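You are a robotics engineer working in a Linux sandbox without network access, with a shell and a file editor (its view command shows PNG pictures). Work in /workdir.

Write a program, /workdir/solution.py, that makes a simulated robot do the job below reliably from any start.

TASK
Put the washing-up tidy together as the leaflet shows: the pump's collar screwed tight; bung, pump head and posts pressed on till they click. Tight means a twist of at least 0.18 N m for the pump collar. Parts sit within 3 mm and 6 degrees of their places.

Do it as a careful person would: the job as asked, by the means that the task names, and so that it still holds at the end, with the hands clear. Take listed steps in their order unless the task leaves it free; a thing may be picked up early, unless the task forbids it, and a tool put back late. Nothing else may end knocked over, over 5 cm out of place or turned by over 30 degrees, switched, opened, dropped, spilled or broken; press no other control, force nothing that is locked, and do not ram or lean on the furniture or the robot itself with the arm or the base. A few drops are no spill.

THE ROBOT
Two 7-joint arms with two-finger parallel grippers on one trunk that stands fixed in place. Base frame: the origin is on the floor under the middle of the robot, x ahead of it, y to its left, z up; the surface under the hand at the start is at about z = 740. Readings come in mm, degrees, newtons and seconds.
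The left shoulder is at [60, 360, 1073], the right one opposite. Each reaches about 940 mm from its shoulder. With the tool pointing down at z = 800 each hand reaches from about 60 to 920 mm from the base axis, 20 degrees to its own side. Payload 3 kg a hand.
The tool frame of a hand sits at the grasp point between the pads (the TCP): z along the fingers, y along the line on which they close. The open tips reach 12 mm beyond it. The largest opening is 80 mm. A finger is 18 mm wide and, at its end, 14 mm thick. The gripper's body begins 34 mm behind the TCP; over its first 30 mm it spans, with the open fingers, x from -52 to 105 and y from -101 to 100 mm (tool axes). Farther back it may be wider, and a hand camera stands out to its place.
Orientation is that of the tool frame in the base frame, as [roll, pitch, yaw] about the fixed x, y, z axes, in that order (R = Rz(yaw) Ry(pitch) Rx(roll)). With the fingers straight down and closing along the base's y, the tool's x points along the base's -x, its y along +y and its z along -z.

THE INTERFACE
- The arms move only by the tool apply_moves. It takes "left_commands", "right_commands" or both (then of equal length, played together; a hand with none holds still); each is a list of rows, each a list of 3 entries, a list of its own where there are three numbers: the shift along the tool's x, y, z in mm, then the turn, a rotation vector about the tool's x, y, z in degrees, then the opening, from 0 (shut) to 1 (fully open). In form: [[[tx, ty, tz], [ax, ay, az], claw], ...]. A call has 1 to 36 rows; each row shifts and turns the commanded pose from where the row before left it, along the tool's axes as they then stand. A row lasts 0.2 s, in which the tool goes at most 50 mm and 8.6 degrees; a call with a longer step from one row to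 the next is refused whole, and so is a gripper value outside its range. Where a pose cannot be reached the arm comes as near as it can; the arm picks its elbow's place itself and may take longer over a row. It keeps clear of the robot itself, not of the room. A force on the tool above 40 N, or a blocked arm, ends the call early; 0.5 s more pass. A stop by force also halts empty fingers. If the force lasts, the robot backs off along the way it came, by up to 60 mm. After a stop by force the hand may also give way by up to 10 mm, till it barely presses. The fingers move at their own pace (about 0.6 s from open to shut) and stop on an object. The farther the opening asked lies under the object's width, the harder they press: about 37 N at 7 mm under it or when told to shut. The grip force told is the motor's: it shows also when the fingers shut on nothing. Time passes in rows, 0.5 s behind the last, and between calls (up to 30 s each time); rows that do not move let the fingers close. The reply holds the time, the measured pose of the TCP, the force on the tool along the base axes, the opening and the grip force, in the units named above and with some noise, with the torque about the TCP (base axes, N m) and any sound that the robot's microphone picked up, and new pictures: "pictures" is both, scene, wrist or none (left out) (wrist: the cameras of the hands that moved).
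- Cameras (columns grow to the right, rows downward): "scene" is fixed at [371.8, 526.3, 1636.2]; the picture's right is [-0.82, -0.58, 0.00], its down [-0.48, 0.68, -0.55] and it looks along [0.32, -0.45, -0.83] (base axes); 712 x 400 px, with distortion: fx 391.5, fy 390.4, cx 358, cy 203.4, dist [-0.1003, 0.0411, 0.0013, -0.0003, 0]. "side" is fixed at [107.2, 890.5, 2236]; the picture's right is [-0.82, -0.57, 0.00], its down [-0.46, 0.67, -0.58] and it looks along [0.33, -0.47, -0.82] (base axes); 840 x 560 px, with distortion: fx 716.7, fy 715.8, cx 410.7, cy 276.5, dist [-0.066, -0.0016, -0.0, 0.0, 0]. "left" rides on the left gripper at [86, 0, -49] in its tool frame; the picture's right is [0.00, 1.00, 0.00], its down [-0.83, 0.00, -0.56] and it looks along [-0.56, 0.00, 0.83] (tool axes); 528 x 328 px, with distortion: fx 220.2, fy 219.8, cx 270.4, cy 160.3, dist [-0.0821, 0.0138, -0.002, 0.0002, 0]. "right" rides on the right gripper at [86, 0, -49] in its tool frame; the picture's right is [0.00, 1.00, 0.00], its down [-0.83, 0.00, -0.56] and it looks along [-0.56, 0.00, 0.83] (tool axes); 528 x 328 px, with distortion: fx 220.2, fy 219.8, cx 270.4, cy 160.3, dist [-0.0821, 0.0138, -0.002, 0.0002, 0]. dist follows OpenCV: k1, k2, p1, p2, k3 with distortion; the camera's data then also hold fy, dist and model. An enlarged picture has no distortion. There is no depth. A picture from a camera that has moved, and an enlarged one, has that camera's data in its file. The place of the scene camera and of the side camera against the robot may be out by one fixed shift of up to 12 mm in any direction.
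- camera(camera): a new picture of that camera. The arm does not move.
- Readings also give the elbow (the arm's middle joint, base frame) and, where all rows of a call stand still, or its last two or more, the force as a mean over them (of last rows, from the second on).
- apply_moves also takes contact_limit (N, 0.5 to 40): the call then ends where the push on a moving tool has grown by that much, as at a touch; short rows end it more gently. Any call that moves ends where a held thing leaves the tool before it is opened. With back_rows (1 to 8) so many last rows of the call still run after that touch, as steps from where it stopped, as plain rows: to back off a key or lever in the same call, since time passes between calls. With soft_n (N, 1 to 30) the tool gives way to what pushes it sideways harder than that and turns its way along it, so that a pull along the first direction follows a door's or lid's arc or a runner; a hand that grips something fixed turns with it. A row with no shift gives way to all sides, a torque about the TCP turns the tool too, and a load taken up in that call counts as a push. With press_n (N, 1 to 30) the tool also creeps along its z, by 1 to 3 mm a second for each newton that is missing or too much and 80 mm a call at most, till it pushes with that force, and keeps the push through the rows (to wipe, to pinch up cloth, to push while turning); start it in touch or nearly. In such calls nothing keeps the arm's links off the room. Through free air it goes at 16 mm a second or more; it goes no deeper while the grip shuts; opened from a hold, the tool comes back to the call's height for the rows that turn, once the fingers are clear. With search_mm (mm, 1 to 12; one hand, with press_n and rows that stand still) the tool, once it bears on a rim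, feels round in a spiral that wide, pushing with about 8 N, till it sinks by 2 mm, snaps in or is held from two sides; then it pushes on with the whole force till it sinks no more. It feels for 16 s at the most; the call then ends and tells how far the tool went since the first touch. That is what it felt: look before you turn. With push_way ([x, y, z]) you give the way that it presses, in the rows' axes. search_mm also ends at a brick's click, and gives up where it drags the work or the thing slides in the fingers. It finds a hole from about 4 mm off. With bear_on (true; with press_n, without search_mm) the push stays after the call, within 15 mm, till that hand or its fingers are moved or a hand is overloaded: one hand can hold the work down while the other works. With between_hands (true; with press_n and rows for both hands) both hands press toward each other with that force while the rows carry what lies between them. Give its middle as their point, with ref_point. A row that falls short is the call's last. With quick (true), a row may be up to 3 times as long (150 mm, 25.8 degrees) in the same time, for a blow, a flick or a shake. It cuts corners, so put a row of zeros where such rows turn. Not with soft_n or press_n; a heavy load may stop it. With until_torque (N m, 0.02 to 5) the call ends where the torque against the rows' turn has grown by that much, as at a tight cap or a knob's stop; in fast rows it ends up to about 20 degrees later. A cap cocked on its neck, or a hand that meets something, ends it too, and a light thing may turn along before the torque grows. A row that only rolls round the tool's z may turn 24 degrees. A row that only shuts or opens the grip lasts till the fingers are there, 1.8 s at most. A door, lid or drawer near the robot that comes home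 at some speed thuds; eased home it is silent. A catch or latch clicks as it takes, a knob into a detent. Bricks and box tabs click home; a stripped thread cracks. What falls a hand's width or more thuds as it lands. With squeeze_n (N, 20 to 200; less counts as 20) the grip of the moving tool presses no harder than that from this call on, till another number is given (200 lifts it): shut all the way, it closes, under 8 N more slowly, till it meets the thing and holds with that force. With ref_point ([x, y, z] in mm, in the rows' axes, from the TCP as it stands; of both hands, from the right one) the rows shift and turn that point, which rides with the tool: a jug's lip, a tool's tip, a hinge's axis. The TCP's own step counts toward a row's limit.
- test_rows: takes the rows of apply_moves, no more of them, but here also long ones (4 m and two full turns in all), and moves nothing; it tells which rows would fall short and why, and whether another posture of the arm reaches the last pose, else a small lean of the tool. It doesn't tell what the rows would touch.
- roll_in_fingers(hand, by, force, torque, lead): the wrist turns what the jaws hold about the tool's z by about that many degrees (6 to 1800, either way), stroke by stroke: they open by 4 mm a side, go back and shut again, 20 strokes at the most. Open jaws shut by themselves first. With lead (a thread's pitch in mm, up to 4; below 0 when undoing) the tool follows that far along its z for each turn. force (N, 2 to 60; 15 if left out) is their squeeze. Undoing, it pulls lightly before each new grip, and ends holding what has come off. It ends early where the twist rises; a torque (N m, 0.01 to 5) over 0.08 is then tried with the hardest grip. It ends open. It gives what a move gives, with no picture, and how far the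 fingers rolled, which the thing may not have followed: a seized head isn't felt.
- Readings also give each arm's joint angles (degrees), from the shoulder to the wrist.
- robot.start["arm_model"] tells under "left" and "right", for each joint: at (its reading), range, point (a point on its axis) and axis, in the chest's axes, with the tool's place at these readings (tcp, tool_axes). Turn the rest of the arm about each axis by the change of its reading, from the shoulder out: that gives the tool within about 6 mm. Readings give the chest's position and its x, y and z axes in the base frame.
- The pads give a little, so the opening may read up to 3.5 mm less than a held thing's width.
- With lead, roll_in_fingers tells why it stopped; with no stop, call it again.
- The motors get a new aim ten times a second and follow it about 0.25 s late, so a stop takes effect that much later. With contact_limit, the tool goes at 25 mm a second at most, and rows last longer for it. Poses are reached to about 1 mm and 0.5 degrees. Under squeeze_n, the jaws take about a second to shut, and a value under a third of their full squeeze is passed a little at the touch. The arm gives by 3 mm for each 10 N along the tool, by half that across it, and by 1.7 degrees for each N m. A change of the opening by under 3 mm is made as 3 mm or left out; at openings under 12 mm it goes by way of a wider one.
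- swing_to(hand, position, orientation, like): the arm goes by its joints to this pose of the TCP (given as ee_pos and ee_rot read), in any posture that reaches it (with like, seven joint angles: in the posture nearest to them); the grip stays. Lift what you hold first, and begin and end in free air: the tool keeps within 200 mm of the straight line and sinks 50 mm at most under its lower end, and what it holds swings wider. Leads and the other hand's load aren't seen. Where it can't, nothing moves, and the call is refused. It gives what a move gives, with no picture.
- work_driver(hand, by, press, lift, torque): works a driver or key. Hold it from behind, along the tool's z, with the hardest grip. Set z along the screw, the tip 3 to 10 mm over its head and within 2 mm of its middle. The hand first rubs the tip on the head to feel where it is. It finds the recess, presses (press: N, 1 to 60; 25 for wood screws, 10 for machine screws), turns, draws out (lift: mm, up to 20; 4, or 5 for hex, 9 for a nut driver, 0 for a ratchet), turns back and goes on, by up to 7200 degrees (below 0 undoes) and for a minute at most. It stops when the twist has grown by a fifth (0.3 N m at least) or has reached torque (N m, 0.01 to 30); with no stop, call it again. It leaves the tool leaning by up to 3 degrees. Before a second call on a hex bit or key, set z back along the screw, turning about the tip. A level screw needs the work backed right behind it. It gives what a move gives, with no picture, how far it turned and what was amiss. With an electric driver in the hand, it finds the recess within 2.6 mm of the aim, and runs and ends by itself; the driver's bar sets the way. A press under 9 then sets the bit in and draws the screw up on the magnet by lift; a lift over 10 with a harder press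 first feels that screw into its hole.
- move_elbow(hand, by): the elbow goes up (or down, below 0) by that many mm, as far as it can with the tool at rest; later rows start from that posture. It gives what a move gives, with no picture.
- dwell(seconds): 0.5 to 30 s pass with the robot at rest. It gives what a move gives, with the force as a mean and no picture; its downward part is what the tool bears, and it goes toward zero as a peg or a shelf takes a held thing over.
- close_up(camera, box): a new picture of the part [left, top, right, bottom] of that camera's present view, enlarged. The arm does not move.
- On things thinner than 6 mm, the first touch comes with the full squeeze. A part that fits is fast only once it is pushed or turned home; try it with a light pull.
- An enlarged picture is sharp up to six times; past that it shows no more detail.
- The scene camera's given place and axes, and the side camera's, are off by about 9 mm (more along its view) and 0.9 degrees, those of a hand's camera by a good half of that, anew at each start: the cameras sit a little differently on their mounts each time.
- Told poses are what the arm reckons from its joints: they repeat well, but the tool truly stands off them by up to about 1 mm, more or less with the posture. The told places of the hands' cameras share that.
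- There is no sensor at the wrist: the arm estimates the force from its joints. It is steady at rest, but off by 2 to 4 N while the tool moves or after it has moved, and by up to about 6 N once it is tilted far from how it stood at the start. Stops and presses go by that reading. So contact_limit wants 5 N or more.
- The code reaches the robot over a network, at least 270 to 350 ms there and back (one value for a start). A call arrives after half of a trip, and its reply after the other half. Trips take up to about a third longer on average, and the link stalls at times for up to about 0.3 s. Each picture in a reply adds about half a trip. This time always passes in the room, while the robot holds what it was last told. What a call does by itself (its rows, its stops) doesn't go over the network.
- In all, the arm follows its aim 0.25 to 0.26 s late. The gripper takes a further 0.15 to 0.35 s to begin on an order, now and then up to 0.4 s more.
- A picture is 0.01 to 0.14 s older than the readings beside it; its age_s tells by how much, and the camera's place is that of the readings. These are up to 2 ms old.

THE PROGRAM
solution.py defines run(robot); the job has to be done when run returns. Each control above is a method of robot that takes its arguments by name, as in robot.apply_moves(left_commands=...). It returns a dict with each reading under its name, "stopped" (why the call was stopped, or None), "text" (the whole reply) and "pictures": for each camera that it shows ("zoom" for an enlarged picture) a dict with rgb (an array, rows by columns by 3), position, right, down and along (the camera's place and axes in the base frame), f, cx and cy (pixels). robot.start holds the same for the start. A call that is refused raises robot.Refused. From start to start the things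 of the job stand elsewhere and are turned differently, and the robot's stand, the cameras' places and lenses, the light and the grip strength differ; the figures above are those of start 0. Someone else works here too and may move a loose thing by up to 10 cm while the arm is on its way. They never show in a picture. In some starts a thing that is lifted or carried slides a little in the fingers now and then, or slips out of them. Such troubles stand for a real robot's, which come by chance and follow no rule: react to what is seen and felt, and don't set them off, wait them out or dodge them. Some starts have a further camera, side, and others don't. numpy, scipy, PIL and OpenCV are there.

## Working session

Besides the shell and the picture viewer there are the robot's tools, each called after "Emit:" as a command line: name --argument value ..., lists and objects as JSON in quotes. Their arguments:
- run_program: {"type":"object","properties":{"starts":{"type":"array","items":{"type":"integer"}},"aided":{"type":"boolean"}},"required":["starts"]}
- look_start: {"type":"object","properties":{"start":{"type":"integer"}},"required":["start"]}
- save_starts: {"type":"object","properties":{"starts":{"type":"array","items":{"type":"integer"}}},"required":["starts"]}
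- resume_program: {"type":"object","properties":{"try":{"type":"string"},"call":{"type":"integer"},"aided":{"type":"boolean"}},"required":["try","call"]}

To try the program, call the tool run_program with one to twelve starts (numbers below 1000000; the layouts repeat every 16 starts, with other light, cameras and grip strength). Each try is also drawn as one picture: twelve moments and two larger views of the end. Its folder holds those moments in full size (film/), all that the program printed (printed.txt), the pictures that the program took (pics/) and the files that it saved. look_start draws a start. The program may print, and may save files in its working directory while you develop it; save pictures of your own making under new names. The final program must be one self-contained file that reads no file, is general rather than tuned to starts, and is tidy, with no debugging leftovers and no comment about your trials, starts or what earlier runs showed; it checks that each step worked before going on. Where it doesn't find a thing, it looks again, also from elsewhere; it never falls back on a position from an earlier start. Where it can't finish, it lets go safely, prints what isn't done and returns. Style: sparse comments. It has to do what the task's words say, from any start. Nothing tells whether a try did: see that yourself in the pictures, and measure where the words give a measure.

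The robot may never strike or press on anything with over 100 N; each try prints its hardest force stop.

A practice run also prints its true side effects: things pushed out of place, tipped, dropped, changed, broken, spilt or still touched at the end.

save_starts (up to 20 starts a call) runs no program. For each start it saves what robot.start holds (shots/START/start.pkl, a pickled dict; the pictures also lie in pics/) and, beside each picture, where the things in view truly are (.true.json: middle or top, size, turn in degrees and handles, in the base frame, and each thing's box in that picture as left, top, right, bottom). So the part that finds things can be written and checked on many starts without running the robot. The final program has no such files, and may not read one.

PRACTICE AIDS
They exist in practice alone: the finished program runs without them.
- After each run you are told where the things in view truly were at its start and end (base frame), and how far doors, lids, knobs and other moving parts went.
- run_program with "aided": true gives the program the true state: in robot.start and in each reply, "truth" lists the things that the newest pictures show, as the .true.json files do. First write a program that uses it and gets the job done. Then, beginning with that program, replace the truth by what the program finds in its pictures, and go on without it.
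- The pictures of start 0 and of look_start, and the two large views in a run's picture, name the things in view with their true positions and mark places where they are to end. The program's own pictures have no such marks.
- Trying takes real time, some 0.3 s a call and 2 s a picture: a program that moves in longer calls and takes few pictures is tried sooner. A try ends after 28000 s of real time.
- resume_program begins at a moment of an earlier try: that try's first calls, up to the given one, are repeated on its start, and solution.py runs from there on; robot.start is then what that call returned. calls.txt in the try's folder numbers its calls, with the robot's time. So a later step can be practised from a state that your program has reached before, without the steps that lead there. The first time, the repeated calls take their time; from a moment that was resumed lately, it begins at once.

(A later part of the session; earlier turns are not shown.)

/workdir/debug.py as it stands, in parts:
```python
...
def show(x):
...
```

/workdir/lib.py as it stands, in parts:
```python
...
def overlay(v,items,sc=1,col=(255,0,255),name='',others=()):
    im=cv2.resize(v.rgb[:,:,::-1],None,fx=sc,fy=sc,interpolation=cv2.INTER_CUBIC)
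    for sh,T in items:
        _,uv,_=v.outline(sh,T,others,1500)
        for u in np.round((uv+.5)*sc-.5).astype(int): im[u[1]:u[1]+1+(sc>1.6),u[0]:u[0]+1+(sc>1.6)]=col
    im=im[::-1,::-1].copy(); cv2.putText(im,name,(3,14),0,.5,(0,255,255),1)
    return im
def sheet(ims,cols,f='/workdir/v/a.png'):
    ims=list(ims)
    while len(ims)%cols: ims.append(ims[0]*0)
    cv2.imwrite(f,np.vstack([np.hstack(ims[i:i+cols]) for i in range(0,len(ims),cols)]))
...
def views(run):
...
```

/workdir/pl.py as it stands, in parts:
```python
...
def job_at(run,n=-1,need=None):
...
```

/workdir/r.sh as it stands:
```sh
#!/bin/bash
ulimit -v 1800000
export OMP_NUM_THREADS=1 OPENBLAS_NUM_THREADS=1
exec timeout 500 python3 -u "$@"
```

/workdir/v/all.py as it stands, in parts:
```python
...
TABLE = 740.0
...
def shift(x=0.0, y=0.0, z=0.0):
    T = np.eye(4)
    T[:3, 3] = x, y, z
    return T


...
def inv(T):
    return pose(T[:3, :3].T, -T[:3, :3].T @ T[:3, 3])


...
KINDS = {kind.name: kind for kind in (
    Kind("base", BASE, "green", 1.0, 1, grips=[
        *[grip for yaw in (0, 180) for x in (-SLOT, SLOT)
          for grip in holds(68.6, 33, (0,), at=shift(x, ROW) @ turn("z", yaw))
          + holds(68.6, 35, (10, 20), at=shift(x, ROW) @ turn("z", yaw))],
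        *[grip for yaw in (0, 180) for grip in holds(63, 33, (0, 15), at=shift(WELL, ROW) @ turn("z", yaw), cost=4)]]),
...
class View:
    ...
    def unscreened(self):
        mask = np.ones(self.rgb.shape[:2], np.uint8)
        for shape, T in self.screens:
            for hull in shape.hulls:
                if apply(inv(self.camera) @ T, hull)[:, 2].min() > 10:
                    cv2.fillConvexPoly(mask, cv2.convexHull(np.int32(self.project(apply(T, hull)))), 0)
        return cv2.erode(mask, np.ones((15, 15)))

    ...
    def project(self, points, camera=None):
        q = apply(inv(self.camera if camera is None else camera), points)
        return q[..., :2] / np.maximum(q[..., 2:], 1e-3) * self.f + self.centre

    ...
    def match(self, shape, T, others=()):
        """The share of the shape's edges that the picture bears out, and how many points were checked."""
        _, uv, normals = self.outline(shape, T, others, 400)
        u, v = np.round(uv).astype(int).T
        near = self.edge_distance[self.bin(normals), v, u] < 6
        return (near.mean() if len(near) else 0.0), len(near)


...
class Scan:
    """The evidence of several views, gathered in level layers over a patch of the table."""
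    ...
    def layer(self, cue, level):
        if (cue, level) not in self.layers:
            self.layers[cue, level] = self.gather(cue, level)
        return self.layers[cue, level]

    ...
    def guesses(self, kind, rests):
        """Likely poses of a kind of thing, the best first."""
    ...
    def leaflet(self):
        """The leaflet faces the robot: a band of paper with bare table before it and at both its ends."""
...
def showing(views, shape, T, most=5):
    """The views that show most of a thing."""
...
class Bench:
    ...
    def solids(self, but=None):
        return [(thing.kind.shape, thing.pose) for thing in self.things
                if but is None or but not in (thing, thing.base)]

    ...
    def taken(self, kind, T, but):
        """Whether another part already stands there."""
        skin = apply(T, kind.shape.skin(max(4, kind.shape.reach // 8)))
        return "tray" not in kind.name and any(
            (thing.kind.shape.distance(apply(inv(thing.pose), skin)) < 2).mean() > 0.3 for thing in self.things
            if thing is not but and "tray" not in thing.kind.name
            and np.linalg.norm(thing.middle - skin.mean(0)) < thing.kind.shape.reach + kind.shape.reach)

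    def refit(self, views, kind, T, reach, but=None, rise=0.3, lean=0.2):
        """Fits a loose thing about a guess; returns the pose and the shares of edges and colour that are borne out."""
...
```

```bash
cd /workdir && cat > t12.py <<'E'
from pl import *
ims=[]
for run in ('015_start16','015_start19','015_start17','015_start20'):
    V,L=views(run); vs=[V[k] for k in range(1,25)]
    for h in L: L[h].offset=[v.d['offset'] for v in V.values() if v.d['hand']==h and v.n>30][0]
    scan=Scan(vs,(280,-640),(1080,740)); B=scan.BORDER
    print(run,show(scan.leaflet()),[ (t['centre'],t['yaw']) for v in V.values() for t in v.d['truth'] if 'leaf' in t['name']][:1])
    tot=0;n=0
    for view in vs:
        lens=np.array([[view.f,0,view.centre[0]],[0,view.f,view.centre[1]],[0,0,1]])
        plane=(inv(view.camera)@shift(*scan.low,TABLE))[:3,[1,0,3]]
        w=lambda im:cv2.warpPerspective(im,lens@plane*[3,3,1],scan.size[::-1],flags=cv2.INTER_LINEAR|cv2.WARP_INVERSE_MAP)
        tot=tot+w(view.image*view.unscreened[...,None]); n=n+w(np.float32(view.unscreened))
    a=np.uint8(tot/np.maximum(n,1e-3)[...,None])[::-1,::-1,::-1]
    wh=np.uint8(255*scan.layer('white',0)[B:-B,B:-B])[::-1,::-1]
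    ims+=[cv2.resize(a,None,fx=1.5,fy=1.5),cv2.resize(cv2.cvtColor(wh,cv2.COLOR_GRAY2BGR),None,fx=1.5,fy=1.5)]
    del V,scan,vs
sheet(ims,2)
E
./r.sh t12.py
```

```text
015_start16 <373.0 536.0 740.0 t0.0 y-90.0> [([1024.0, -52.0, 873.0], -90.0)]
015_start19 <373.0 536.0 740.0 t0.0 y-90.0> [([1015.0, -225.0, 873.0], -90.0)]
015_start17 <967.0 -124.0 740.0 t0.0 y-90.0> [([965.0, -125.0, 873.0], -90.0)]
015_start20 <922.0 -19.0 740.0 t0.0 y-90.0> [([925.0, -16.0, 873.0], -90.0)]
```

View /workdir/v/a.png

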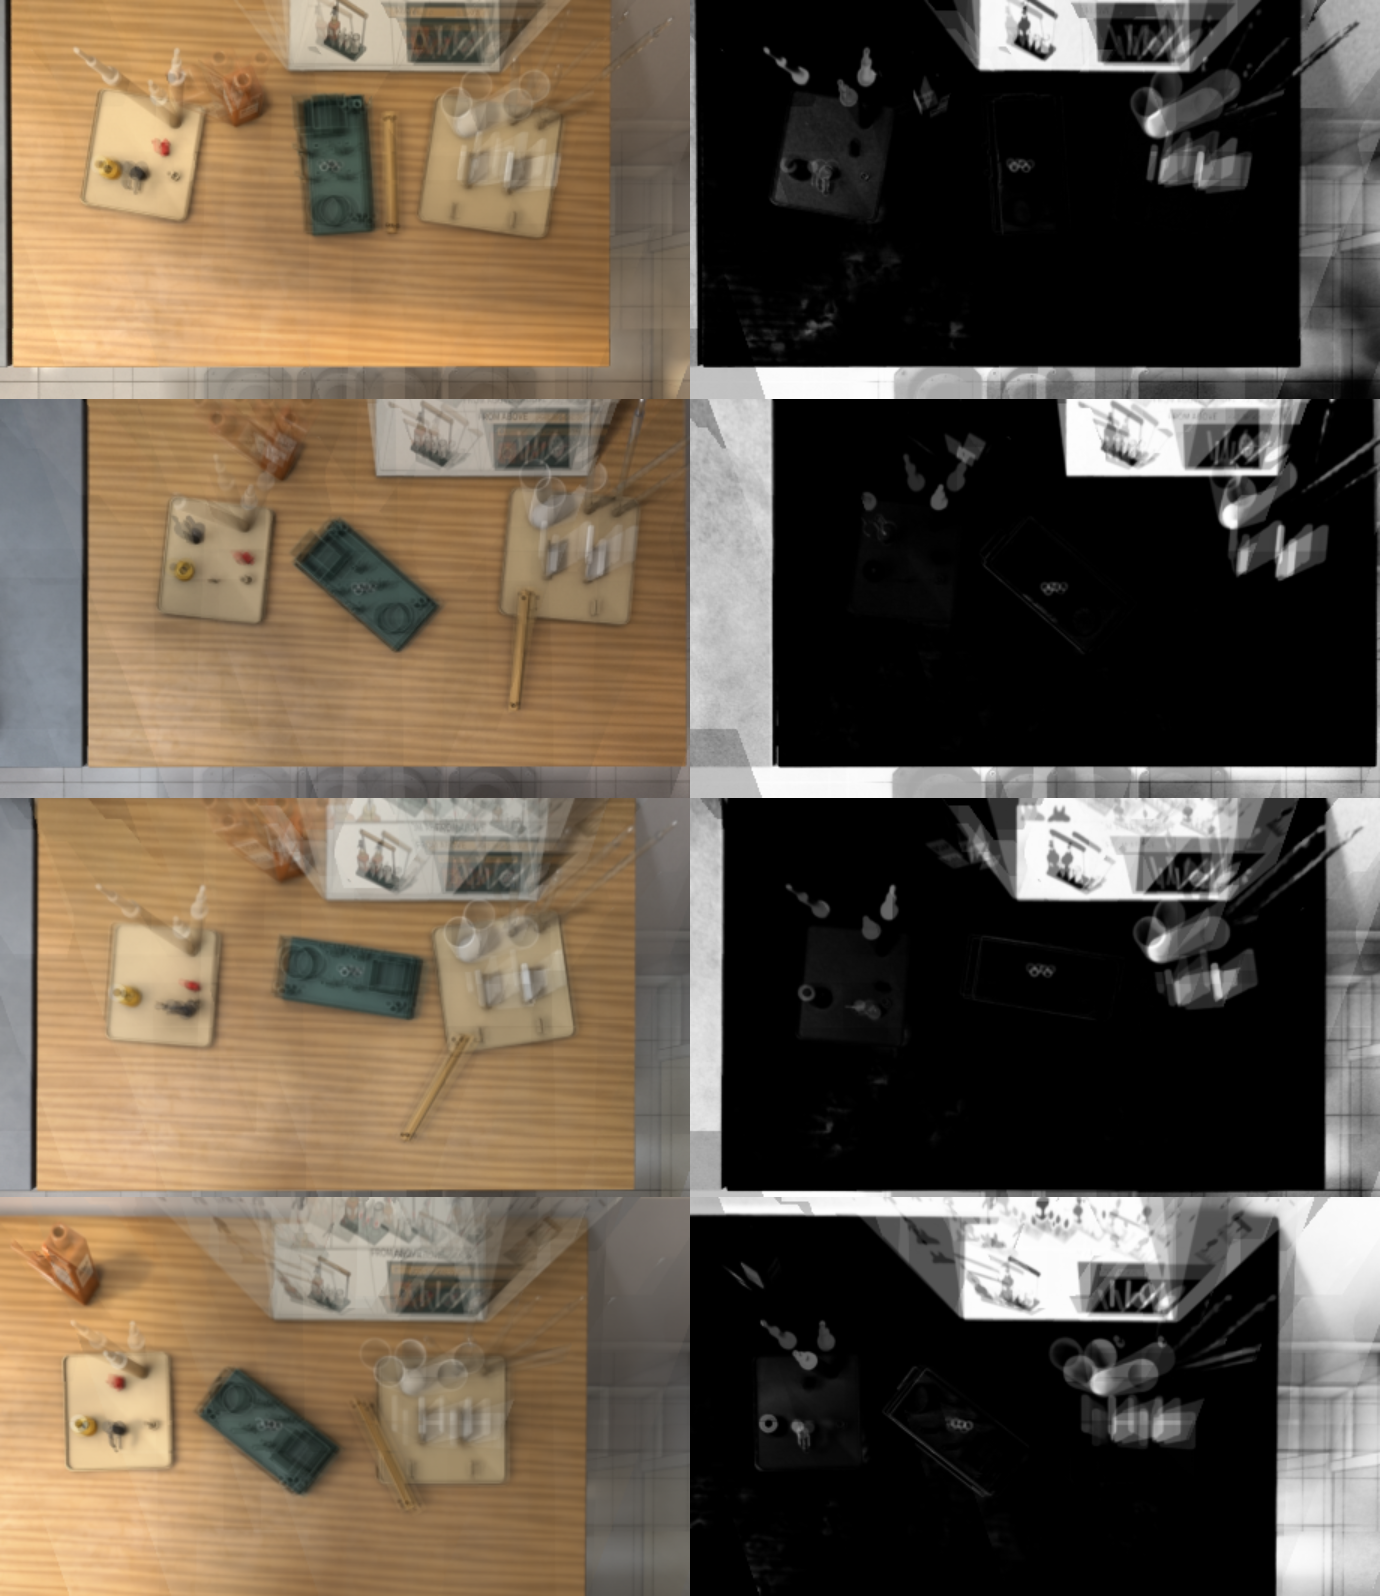

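```bash
cd /workdir && grep -n -A48 "fit_part 3" runs/015_start24/log.txt | cut -c1-200 | sed -n 8,60p; grep -n -B1 -A3 " press " runs/015_start24/log.txt | cut -c1-170 | sed -n 8,40p
```

```text
131- 219  348     pick = None w 35.1 
132- 219  348   fetch = left  [3s]
133- 219  348   insert left collar
134- 219  348     bring left (<501.0 -86.5 847.0 t0.0 y89.9>) 52
135- 221  355     bring = <501.0 -86.5 847.0 t0.0 y-150.1>  
136- 222  355     inspect = v57 collar<500.2 -86.6 898.7 t0.2 y-150.1> held [-0.1  0.3 -0.6  0.  -0.1 -0. ] m 0.84 truth-est [-0.2  0.5  0.3] tilt 0 dyaw -0.9 
137- 222  355       refit flask 0.90/0.40 moved [ 0.2 -0.2  0.  -0.  -0.   0. ]
138- 222  355     sight = True flask<501.3 -86.6 752.2 t0.1 y-0.7> truth-est [-0.2  0.6  0.1] tilt 0 dyaw -0.3 
139- 224  359     ~ apply 8 [499.8 -86.3 908.2] F [1.1, -0.6, 0.0] T 0.15 w 35.1   
140- 229  366     ~ apply 11 [500.6 -87.2 864.5] F [-0.5, 0.7, 6.7] T 0.05 w 35.1   
141- 231  370   secure 3
142- 232  370     height = 8.40 collar<501.2 -87.0 846.4 t0.0 y-150.1> m 0.88 truth-est [-0.2  0.   0.6] tilt 0 dyaw -0.9 
143- 232  370     screw 3
144- 237  382         refit collar 0.91/0.41 moved [-0.5  0.1 -0.  -0.   0.   0. ]
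145- 237  382       sight = True collar<501.7 -86.9 846.4 t0.0 y-150.1> truth-est [-0.7 -0.1  0.6] tilt 0 dyaw -0.9 
146- 243  419       ~ roll_  [501.2 -87.  862.4] F [0.1, 0.8, -0.6] T -0.08 w 54.6  360.0 
147- 249  455       ~ roll_  [501.4 -86.9 859.2] F [1.2, -1.0, 0.6] T -0.09 w 54.6  360.0 
148- 255  491       ~ roll_  [501.2 -86.6 856.2] F [0.6, 1.0, -0.5] T -0.15 w 54.6  360.0 
149- 261  511       ~ roll_  [501.2 -86.5 856.5] F [0.1, 0.5, 0.8] T -0.14 w 54.6  11.0 the twist at the wrist rose to the torque asked for
150- 267  519       twist -0.19 -90.0 [1.1, 2.0, -0.7]
151- 268  520       twist 0.18 -91.4 [0.2, -0.3, -1.1]
152- 271  524     height = -0.22 collar<501.5 -86.4 837.8 t0.0 y-150.1> m 0.98 truth-est [-0.5  0.4  0.2] tilt 0 dyaw 2.1 
153- 271  524 fit_part = True  [6s]
154- 271  524 fit_part 4
155- 271  524   fetch head
156- 271  524     fitting = (Move(3.1 left w26 <644.2 239.2 768.0 t10.0 y63.8> -> <501.5 -86.1 873.0 t0.0 y89.9>) True)  
157- 271  524     pick head<644.2 239.2 745.0 t0.0 y3.8> Move(3.1 left w26 <644.2 239.2 768.0 t10.0 y63.8> -> <501.5 -86.1 873.0 t0.0 y89.9>)
158- 276  535         refit head 0.78/0.64 moved [-1.2  0.2 -0.  -0.  -0.  -0. ]
159- 276  535       sight = True head<643.0 239.2 745.0 t0.0 y3.8> truth-est [ 0.1 -0.3  0. ] tilt 0 dyaw 0.2 
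160- 282  544       ~ apply 9 [643.2 239.1 768. ] F [0.6, -0.3, 2.0] T 0.11 w 40.2   
161- 284  548     pick = None w 24.6 
162- 284  548   fetch = left  
163- 284  548   insert left head
164- 284  548     bring left (<501.5 -86.1 873.0 t0.0 y89.9>) 25
165- 286  554     bring = <501.5 -86.1 873.0 t0.0 y89.9>  
166- 287  554     inspect = v62 head<501.7 -86.0 898.1 t0.1 y90.0> held [ 0.2 -0.5  0.1 -0.1 -0.   0. ] m 0.72 truth-est [ 0.3  0.  -0.1] tilt 0 dyaw -0.0 
167- 287  554       refit tube 0.65/0.74 moved [ 0.3 -0.1  0.   0.   0.   0. ]
168- 287  554     sight = True tube<501.4 -86.6 766.4 t0.2 y-29.9> truth-est [-0.6  0.5  0.6] tilt 0 dyaw 3.9 
169- 289  557     ~ apply 8 [501.6 -86.3 911.5] F [0.3, -0.1, 0.2] T 0.16 w 24.6   
170- 294  564     ~ apply 11 [501.2 -87.  896.2] F [1.2, -0.2, 2.0] T 0.1 w 24.6   stopped in row 11 (left hand): the force on the tool changed by as muc
171- 294  564   press left 8 28
172- 295  568     ~ apply 28 [502.3 -88.  894.5] F [1.7, -0.6, 1.9] T 0.15 w 24.6 snap  stopped in row 14 (left hand): the force on the tool changed by as muc
--
170- 294  564     ~ apply 11 [501.2 -87.  896.2] F [1.2, -0.2, 2.0] T 0.1 w 24.6   stopped in row 11 (left hand): the force on the tool changed by as muc
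171: 294  564   press left 8 28
172- 295  568     ~ apply 28 [502.3 -88.  894.5] F [1.7, -0.6, 1.9] T 0.15 w 24.6 snap  stopped in row 14 (left hand): the force on the tool changed by as muc
173: 295  568   press = True  
174- 297  572   secure 4
175- 298  572     height = -1.14 head<501.3 -86.7 871.9 t0.1 y91.0> m 0.76 truth-est [-0.3  0.5  1.1] tilt 0 dyaw -0.0 
176- 298  572 fit_part = True  [3s]
--
255- 396  755     ~ apply 11 [ 447.9 -102.7  893.1] F [1.3, 0.2, 2.4] T -0.05 w 12.3   stopped in row 10 (right hand): the force on the tool changed by as mu
256: 396  755   press right 8 28
257- 397  758     ~ apply 28 [ 447.3 -103.2  891.8] F [-0.8, -0.3, 2.5] T -0.09 w 12.3 snap  stopped in row 11 (right hand): the force on the tool changed by as mu
258: 397  758   press = True  
259- 399  762   secure 8
260- 400  762     height = -1.23 post<447.7 -102.8 753.3 t0.1 y89.8> m 0.95 truth-est [-0.6 -0.1  1.2] tilt 0 dyaw 0.2 
261- 400  762 fit_part = True  [5s]
--
323- 466  870     ~ apply 11 [448.1 107.6 892.9] F [1.5, -0.5, 5.8] T 0.12 w 12.0   
324: 466  870   press right 8 28
325- 467  873     ~ apply 28 [447.7 108.7 885. ] F [-3.9, -3.0, 26.7] T -0.05 w 12.0 snap  
326: 468  875   press = True  
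327- 470  879   secure 9
328- 471  879     height = -1.18 post<448.1 107.2 753.3 t0.1 y74.6> m 0.95 truth-est [-0.1 -0.2  1.2] tilt 0 dyaw 0.4 
329- 471  879 fit_part = True  [4s]
```

```bash
cd /workdir && cat > t13.py <<'E'
from pl import *
V,L=views('015_start20'); vs=[V[k] for k in range(1,25)]
for h in L: L[h].offset=[v.d['offset'] for v in V.values() if v.d['hand']==h and v.n>30][0]
job=job_at('015_start20',31); b=job.bench
print([show(t) for t in b.things])
scan=Scan(vs,(280,-640),(1080,740)); kind=KINDS['bung']
ims=[]
for T in itertools.islice(scan.guesses(kind,[0,1]),8):
    sv=showing(vs,kind.shape,T); r=b.refit(sv,kind,T,10,None,rise=7)
    print(show(T),b.taken(kind,T,None),[v.n for v in sv],show(r[0]),r[1:], [np.round(v.match(kind.shape,r[0],b.solids()),2) for v in sv])
    if not ims:
        for v in sv:
            im=overlay(v,[(kind.shape,r[0])],4,others=b.solids()); u=((v.size-1-v.project(r[0][:3,3]))*4).astype(int); im=np.pad(im,((150,150),(150,150),(0,0)))
            ims.append(im[u[1]:u[1]+300,u[0]:u[0]+300])
sheet(ims,5)
E
./r.sh t13.py
```

```text
['base<604.1 200.2 740.0 t0.0 y51.9>', 'leaflet<927.4 -19.6 740.0 t0.0 y-90.6>', 'pump tray<645.0 499.7 740.0 t0.0 y-88.4>', 'rail tray<628.7 -147.9 740.0 t0.0 y-90.5>', 'flask<892.8 573.5 738.3 t0.0 y55.8>', 'cup<701.1 -85.7 745.0 t0.0 y7.5>', 'divider<615.5 -105.1 745.0 t0.0 y90.2>', 'divider<610.8 -184.9 745.0 t0.0 y90.0>', 'tube<722.9 452.8 745.0 t0.0 y7.5>', 'collar<614.4 559.2 745.0 t0.0 y7.5>', 'head<606.7 494.5 740.0 t0.0 y-88.4>', 'post<723.0 -230.1 745.0 t0.0 y7.5>', 'post<722.4 -176.1 745.0 t0.0 y7.5>', 'bar<558.2 -31.1 748.1 t1.5 y25.9>']
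<700.1 500.5 753.1 t83.5 y-13.8> False [7, 12, 4, 16] <706.1 506.1 755.0 t84.0 y-16.2> (np.float64(0.32950191570881227), np.float32(0.4970675)) [array([ 0.32, 69.  ]), array([ 0.36, 70.  ]), array([ 0.25, 64.  ]), array([ 0.43, 53.  ])]
<709.0 495.6 753.1 t83.5 y-69.2> False [7, 12, 4, 16] <713.0 494.4 750.1 t83.3 y-71.3> (np.float64(0.31932773109243695), np.float32(0.59610283)) [array([ 0.28, 64.  ]), array([ 0.31, 64.  ]), array([ 0.4, 55. ]), array([ 0.32, 50.  ])]
<696.9 497.5 753.1 t83.5 y13.8> False [7, 12, 4, 16] <690.7 501.3 755.0 t84.2 y20.8> (np.float64(0.2743682310469314), np.float32(0.48608837)) [array([ 0.26, 70.  ]), array([ 0.33, 73.  ]), array([ 0.28, 65.  ]), array([ 0.25, 64.  ])]
<700.0 481.1 753.1 t83.5 y180.0> False [7, 12, 4, 16] <703.9 479.3 750.1 t83.1 y-166.6> (np.float64(0.2873134328358209), np.float32(0.5597358)) [array([ 0.28, 72.  ]), array([ 0.3, 69. ]), array([ 0.36, 61.  ]), array([ 0.23, 61.  ])]
<689.4 483.7 753.1 t83.5 y124.6> False [7, 12, 4, 16] <686.3 489.2 755.2 t82.8 y102.8> (np.float64(0.4035714285714286), np.float32(0.62133497)) [array([ 0.46, 71.  ]), array([ 0.42, 73.  ]), array([ 0.31, 68.  ]), array([ 0.44, 63.  ])]
<712.8 492.4 753.1 t83.5 y-96.9> False [7, 12, 4, 16] <713.6 493.1 750.2 t82.9 y-80.3> (np.float64(0.3418803418803419), np.float32(0.5915156)) [array([ 0.29, 65.  ]), array([ 0.35, 63.  ]), array([ 0.45, 53.  ]), array([ 0.31, 48.  ])]
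<685.0 495.6 753.1 t83.5 y69.2> False [7, 12, 4, 16] <685.8 493.9 755.0 t84.1 y82.6> (np.float64(0.43986254295532645), np.float32(0.5977593)) [array([ 0.5, 74. ]), array([ 0.52, 75.  ]), array([ 0.33, 70.  ]), array([ 0.43, 67.  ])]
<697.0 491.0 743.0 t0.0 y7.5> False [7, 12, 4, 16] <702.2 490.2 740.0 t0.0 y7.5> (np.float64(0.3026315789473684), np.float32(0.5894346)) [array([ 0.39, 59.  ]), array([ 0.22, 60.  ]), array([ 0.31, 54.  ]), array([ 0.32, 50.  ])]
```

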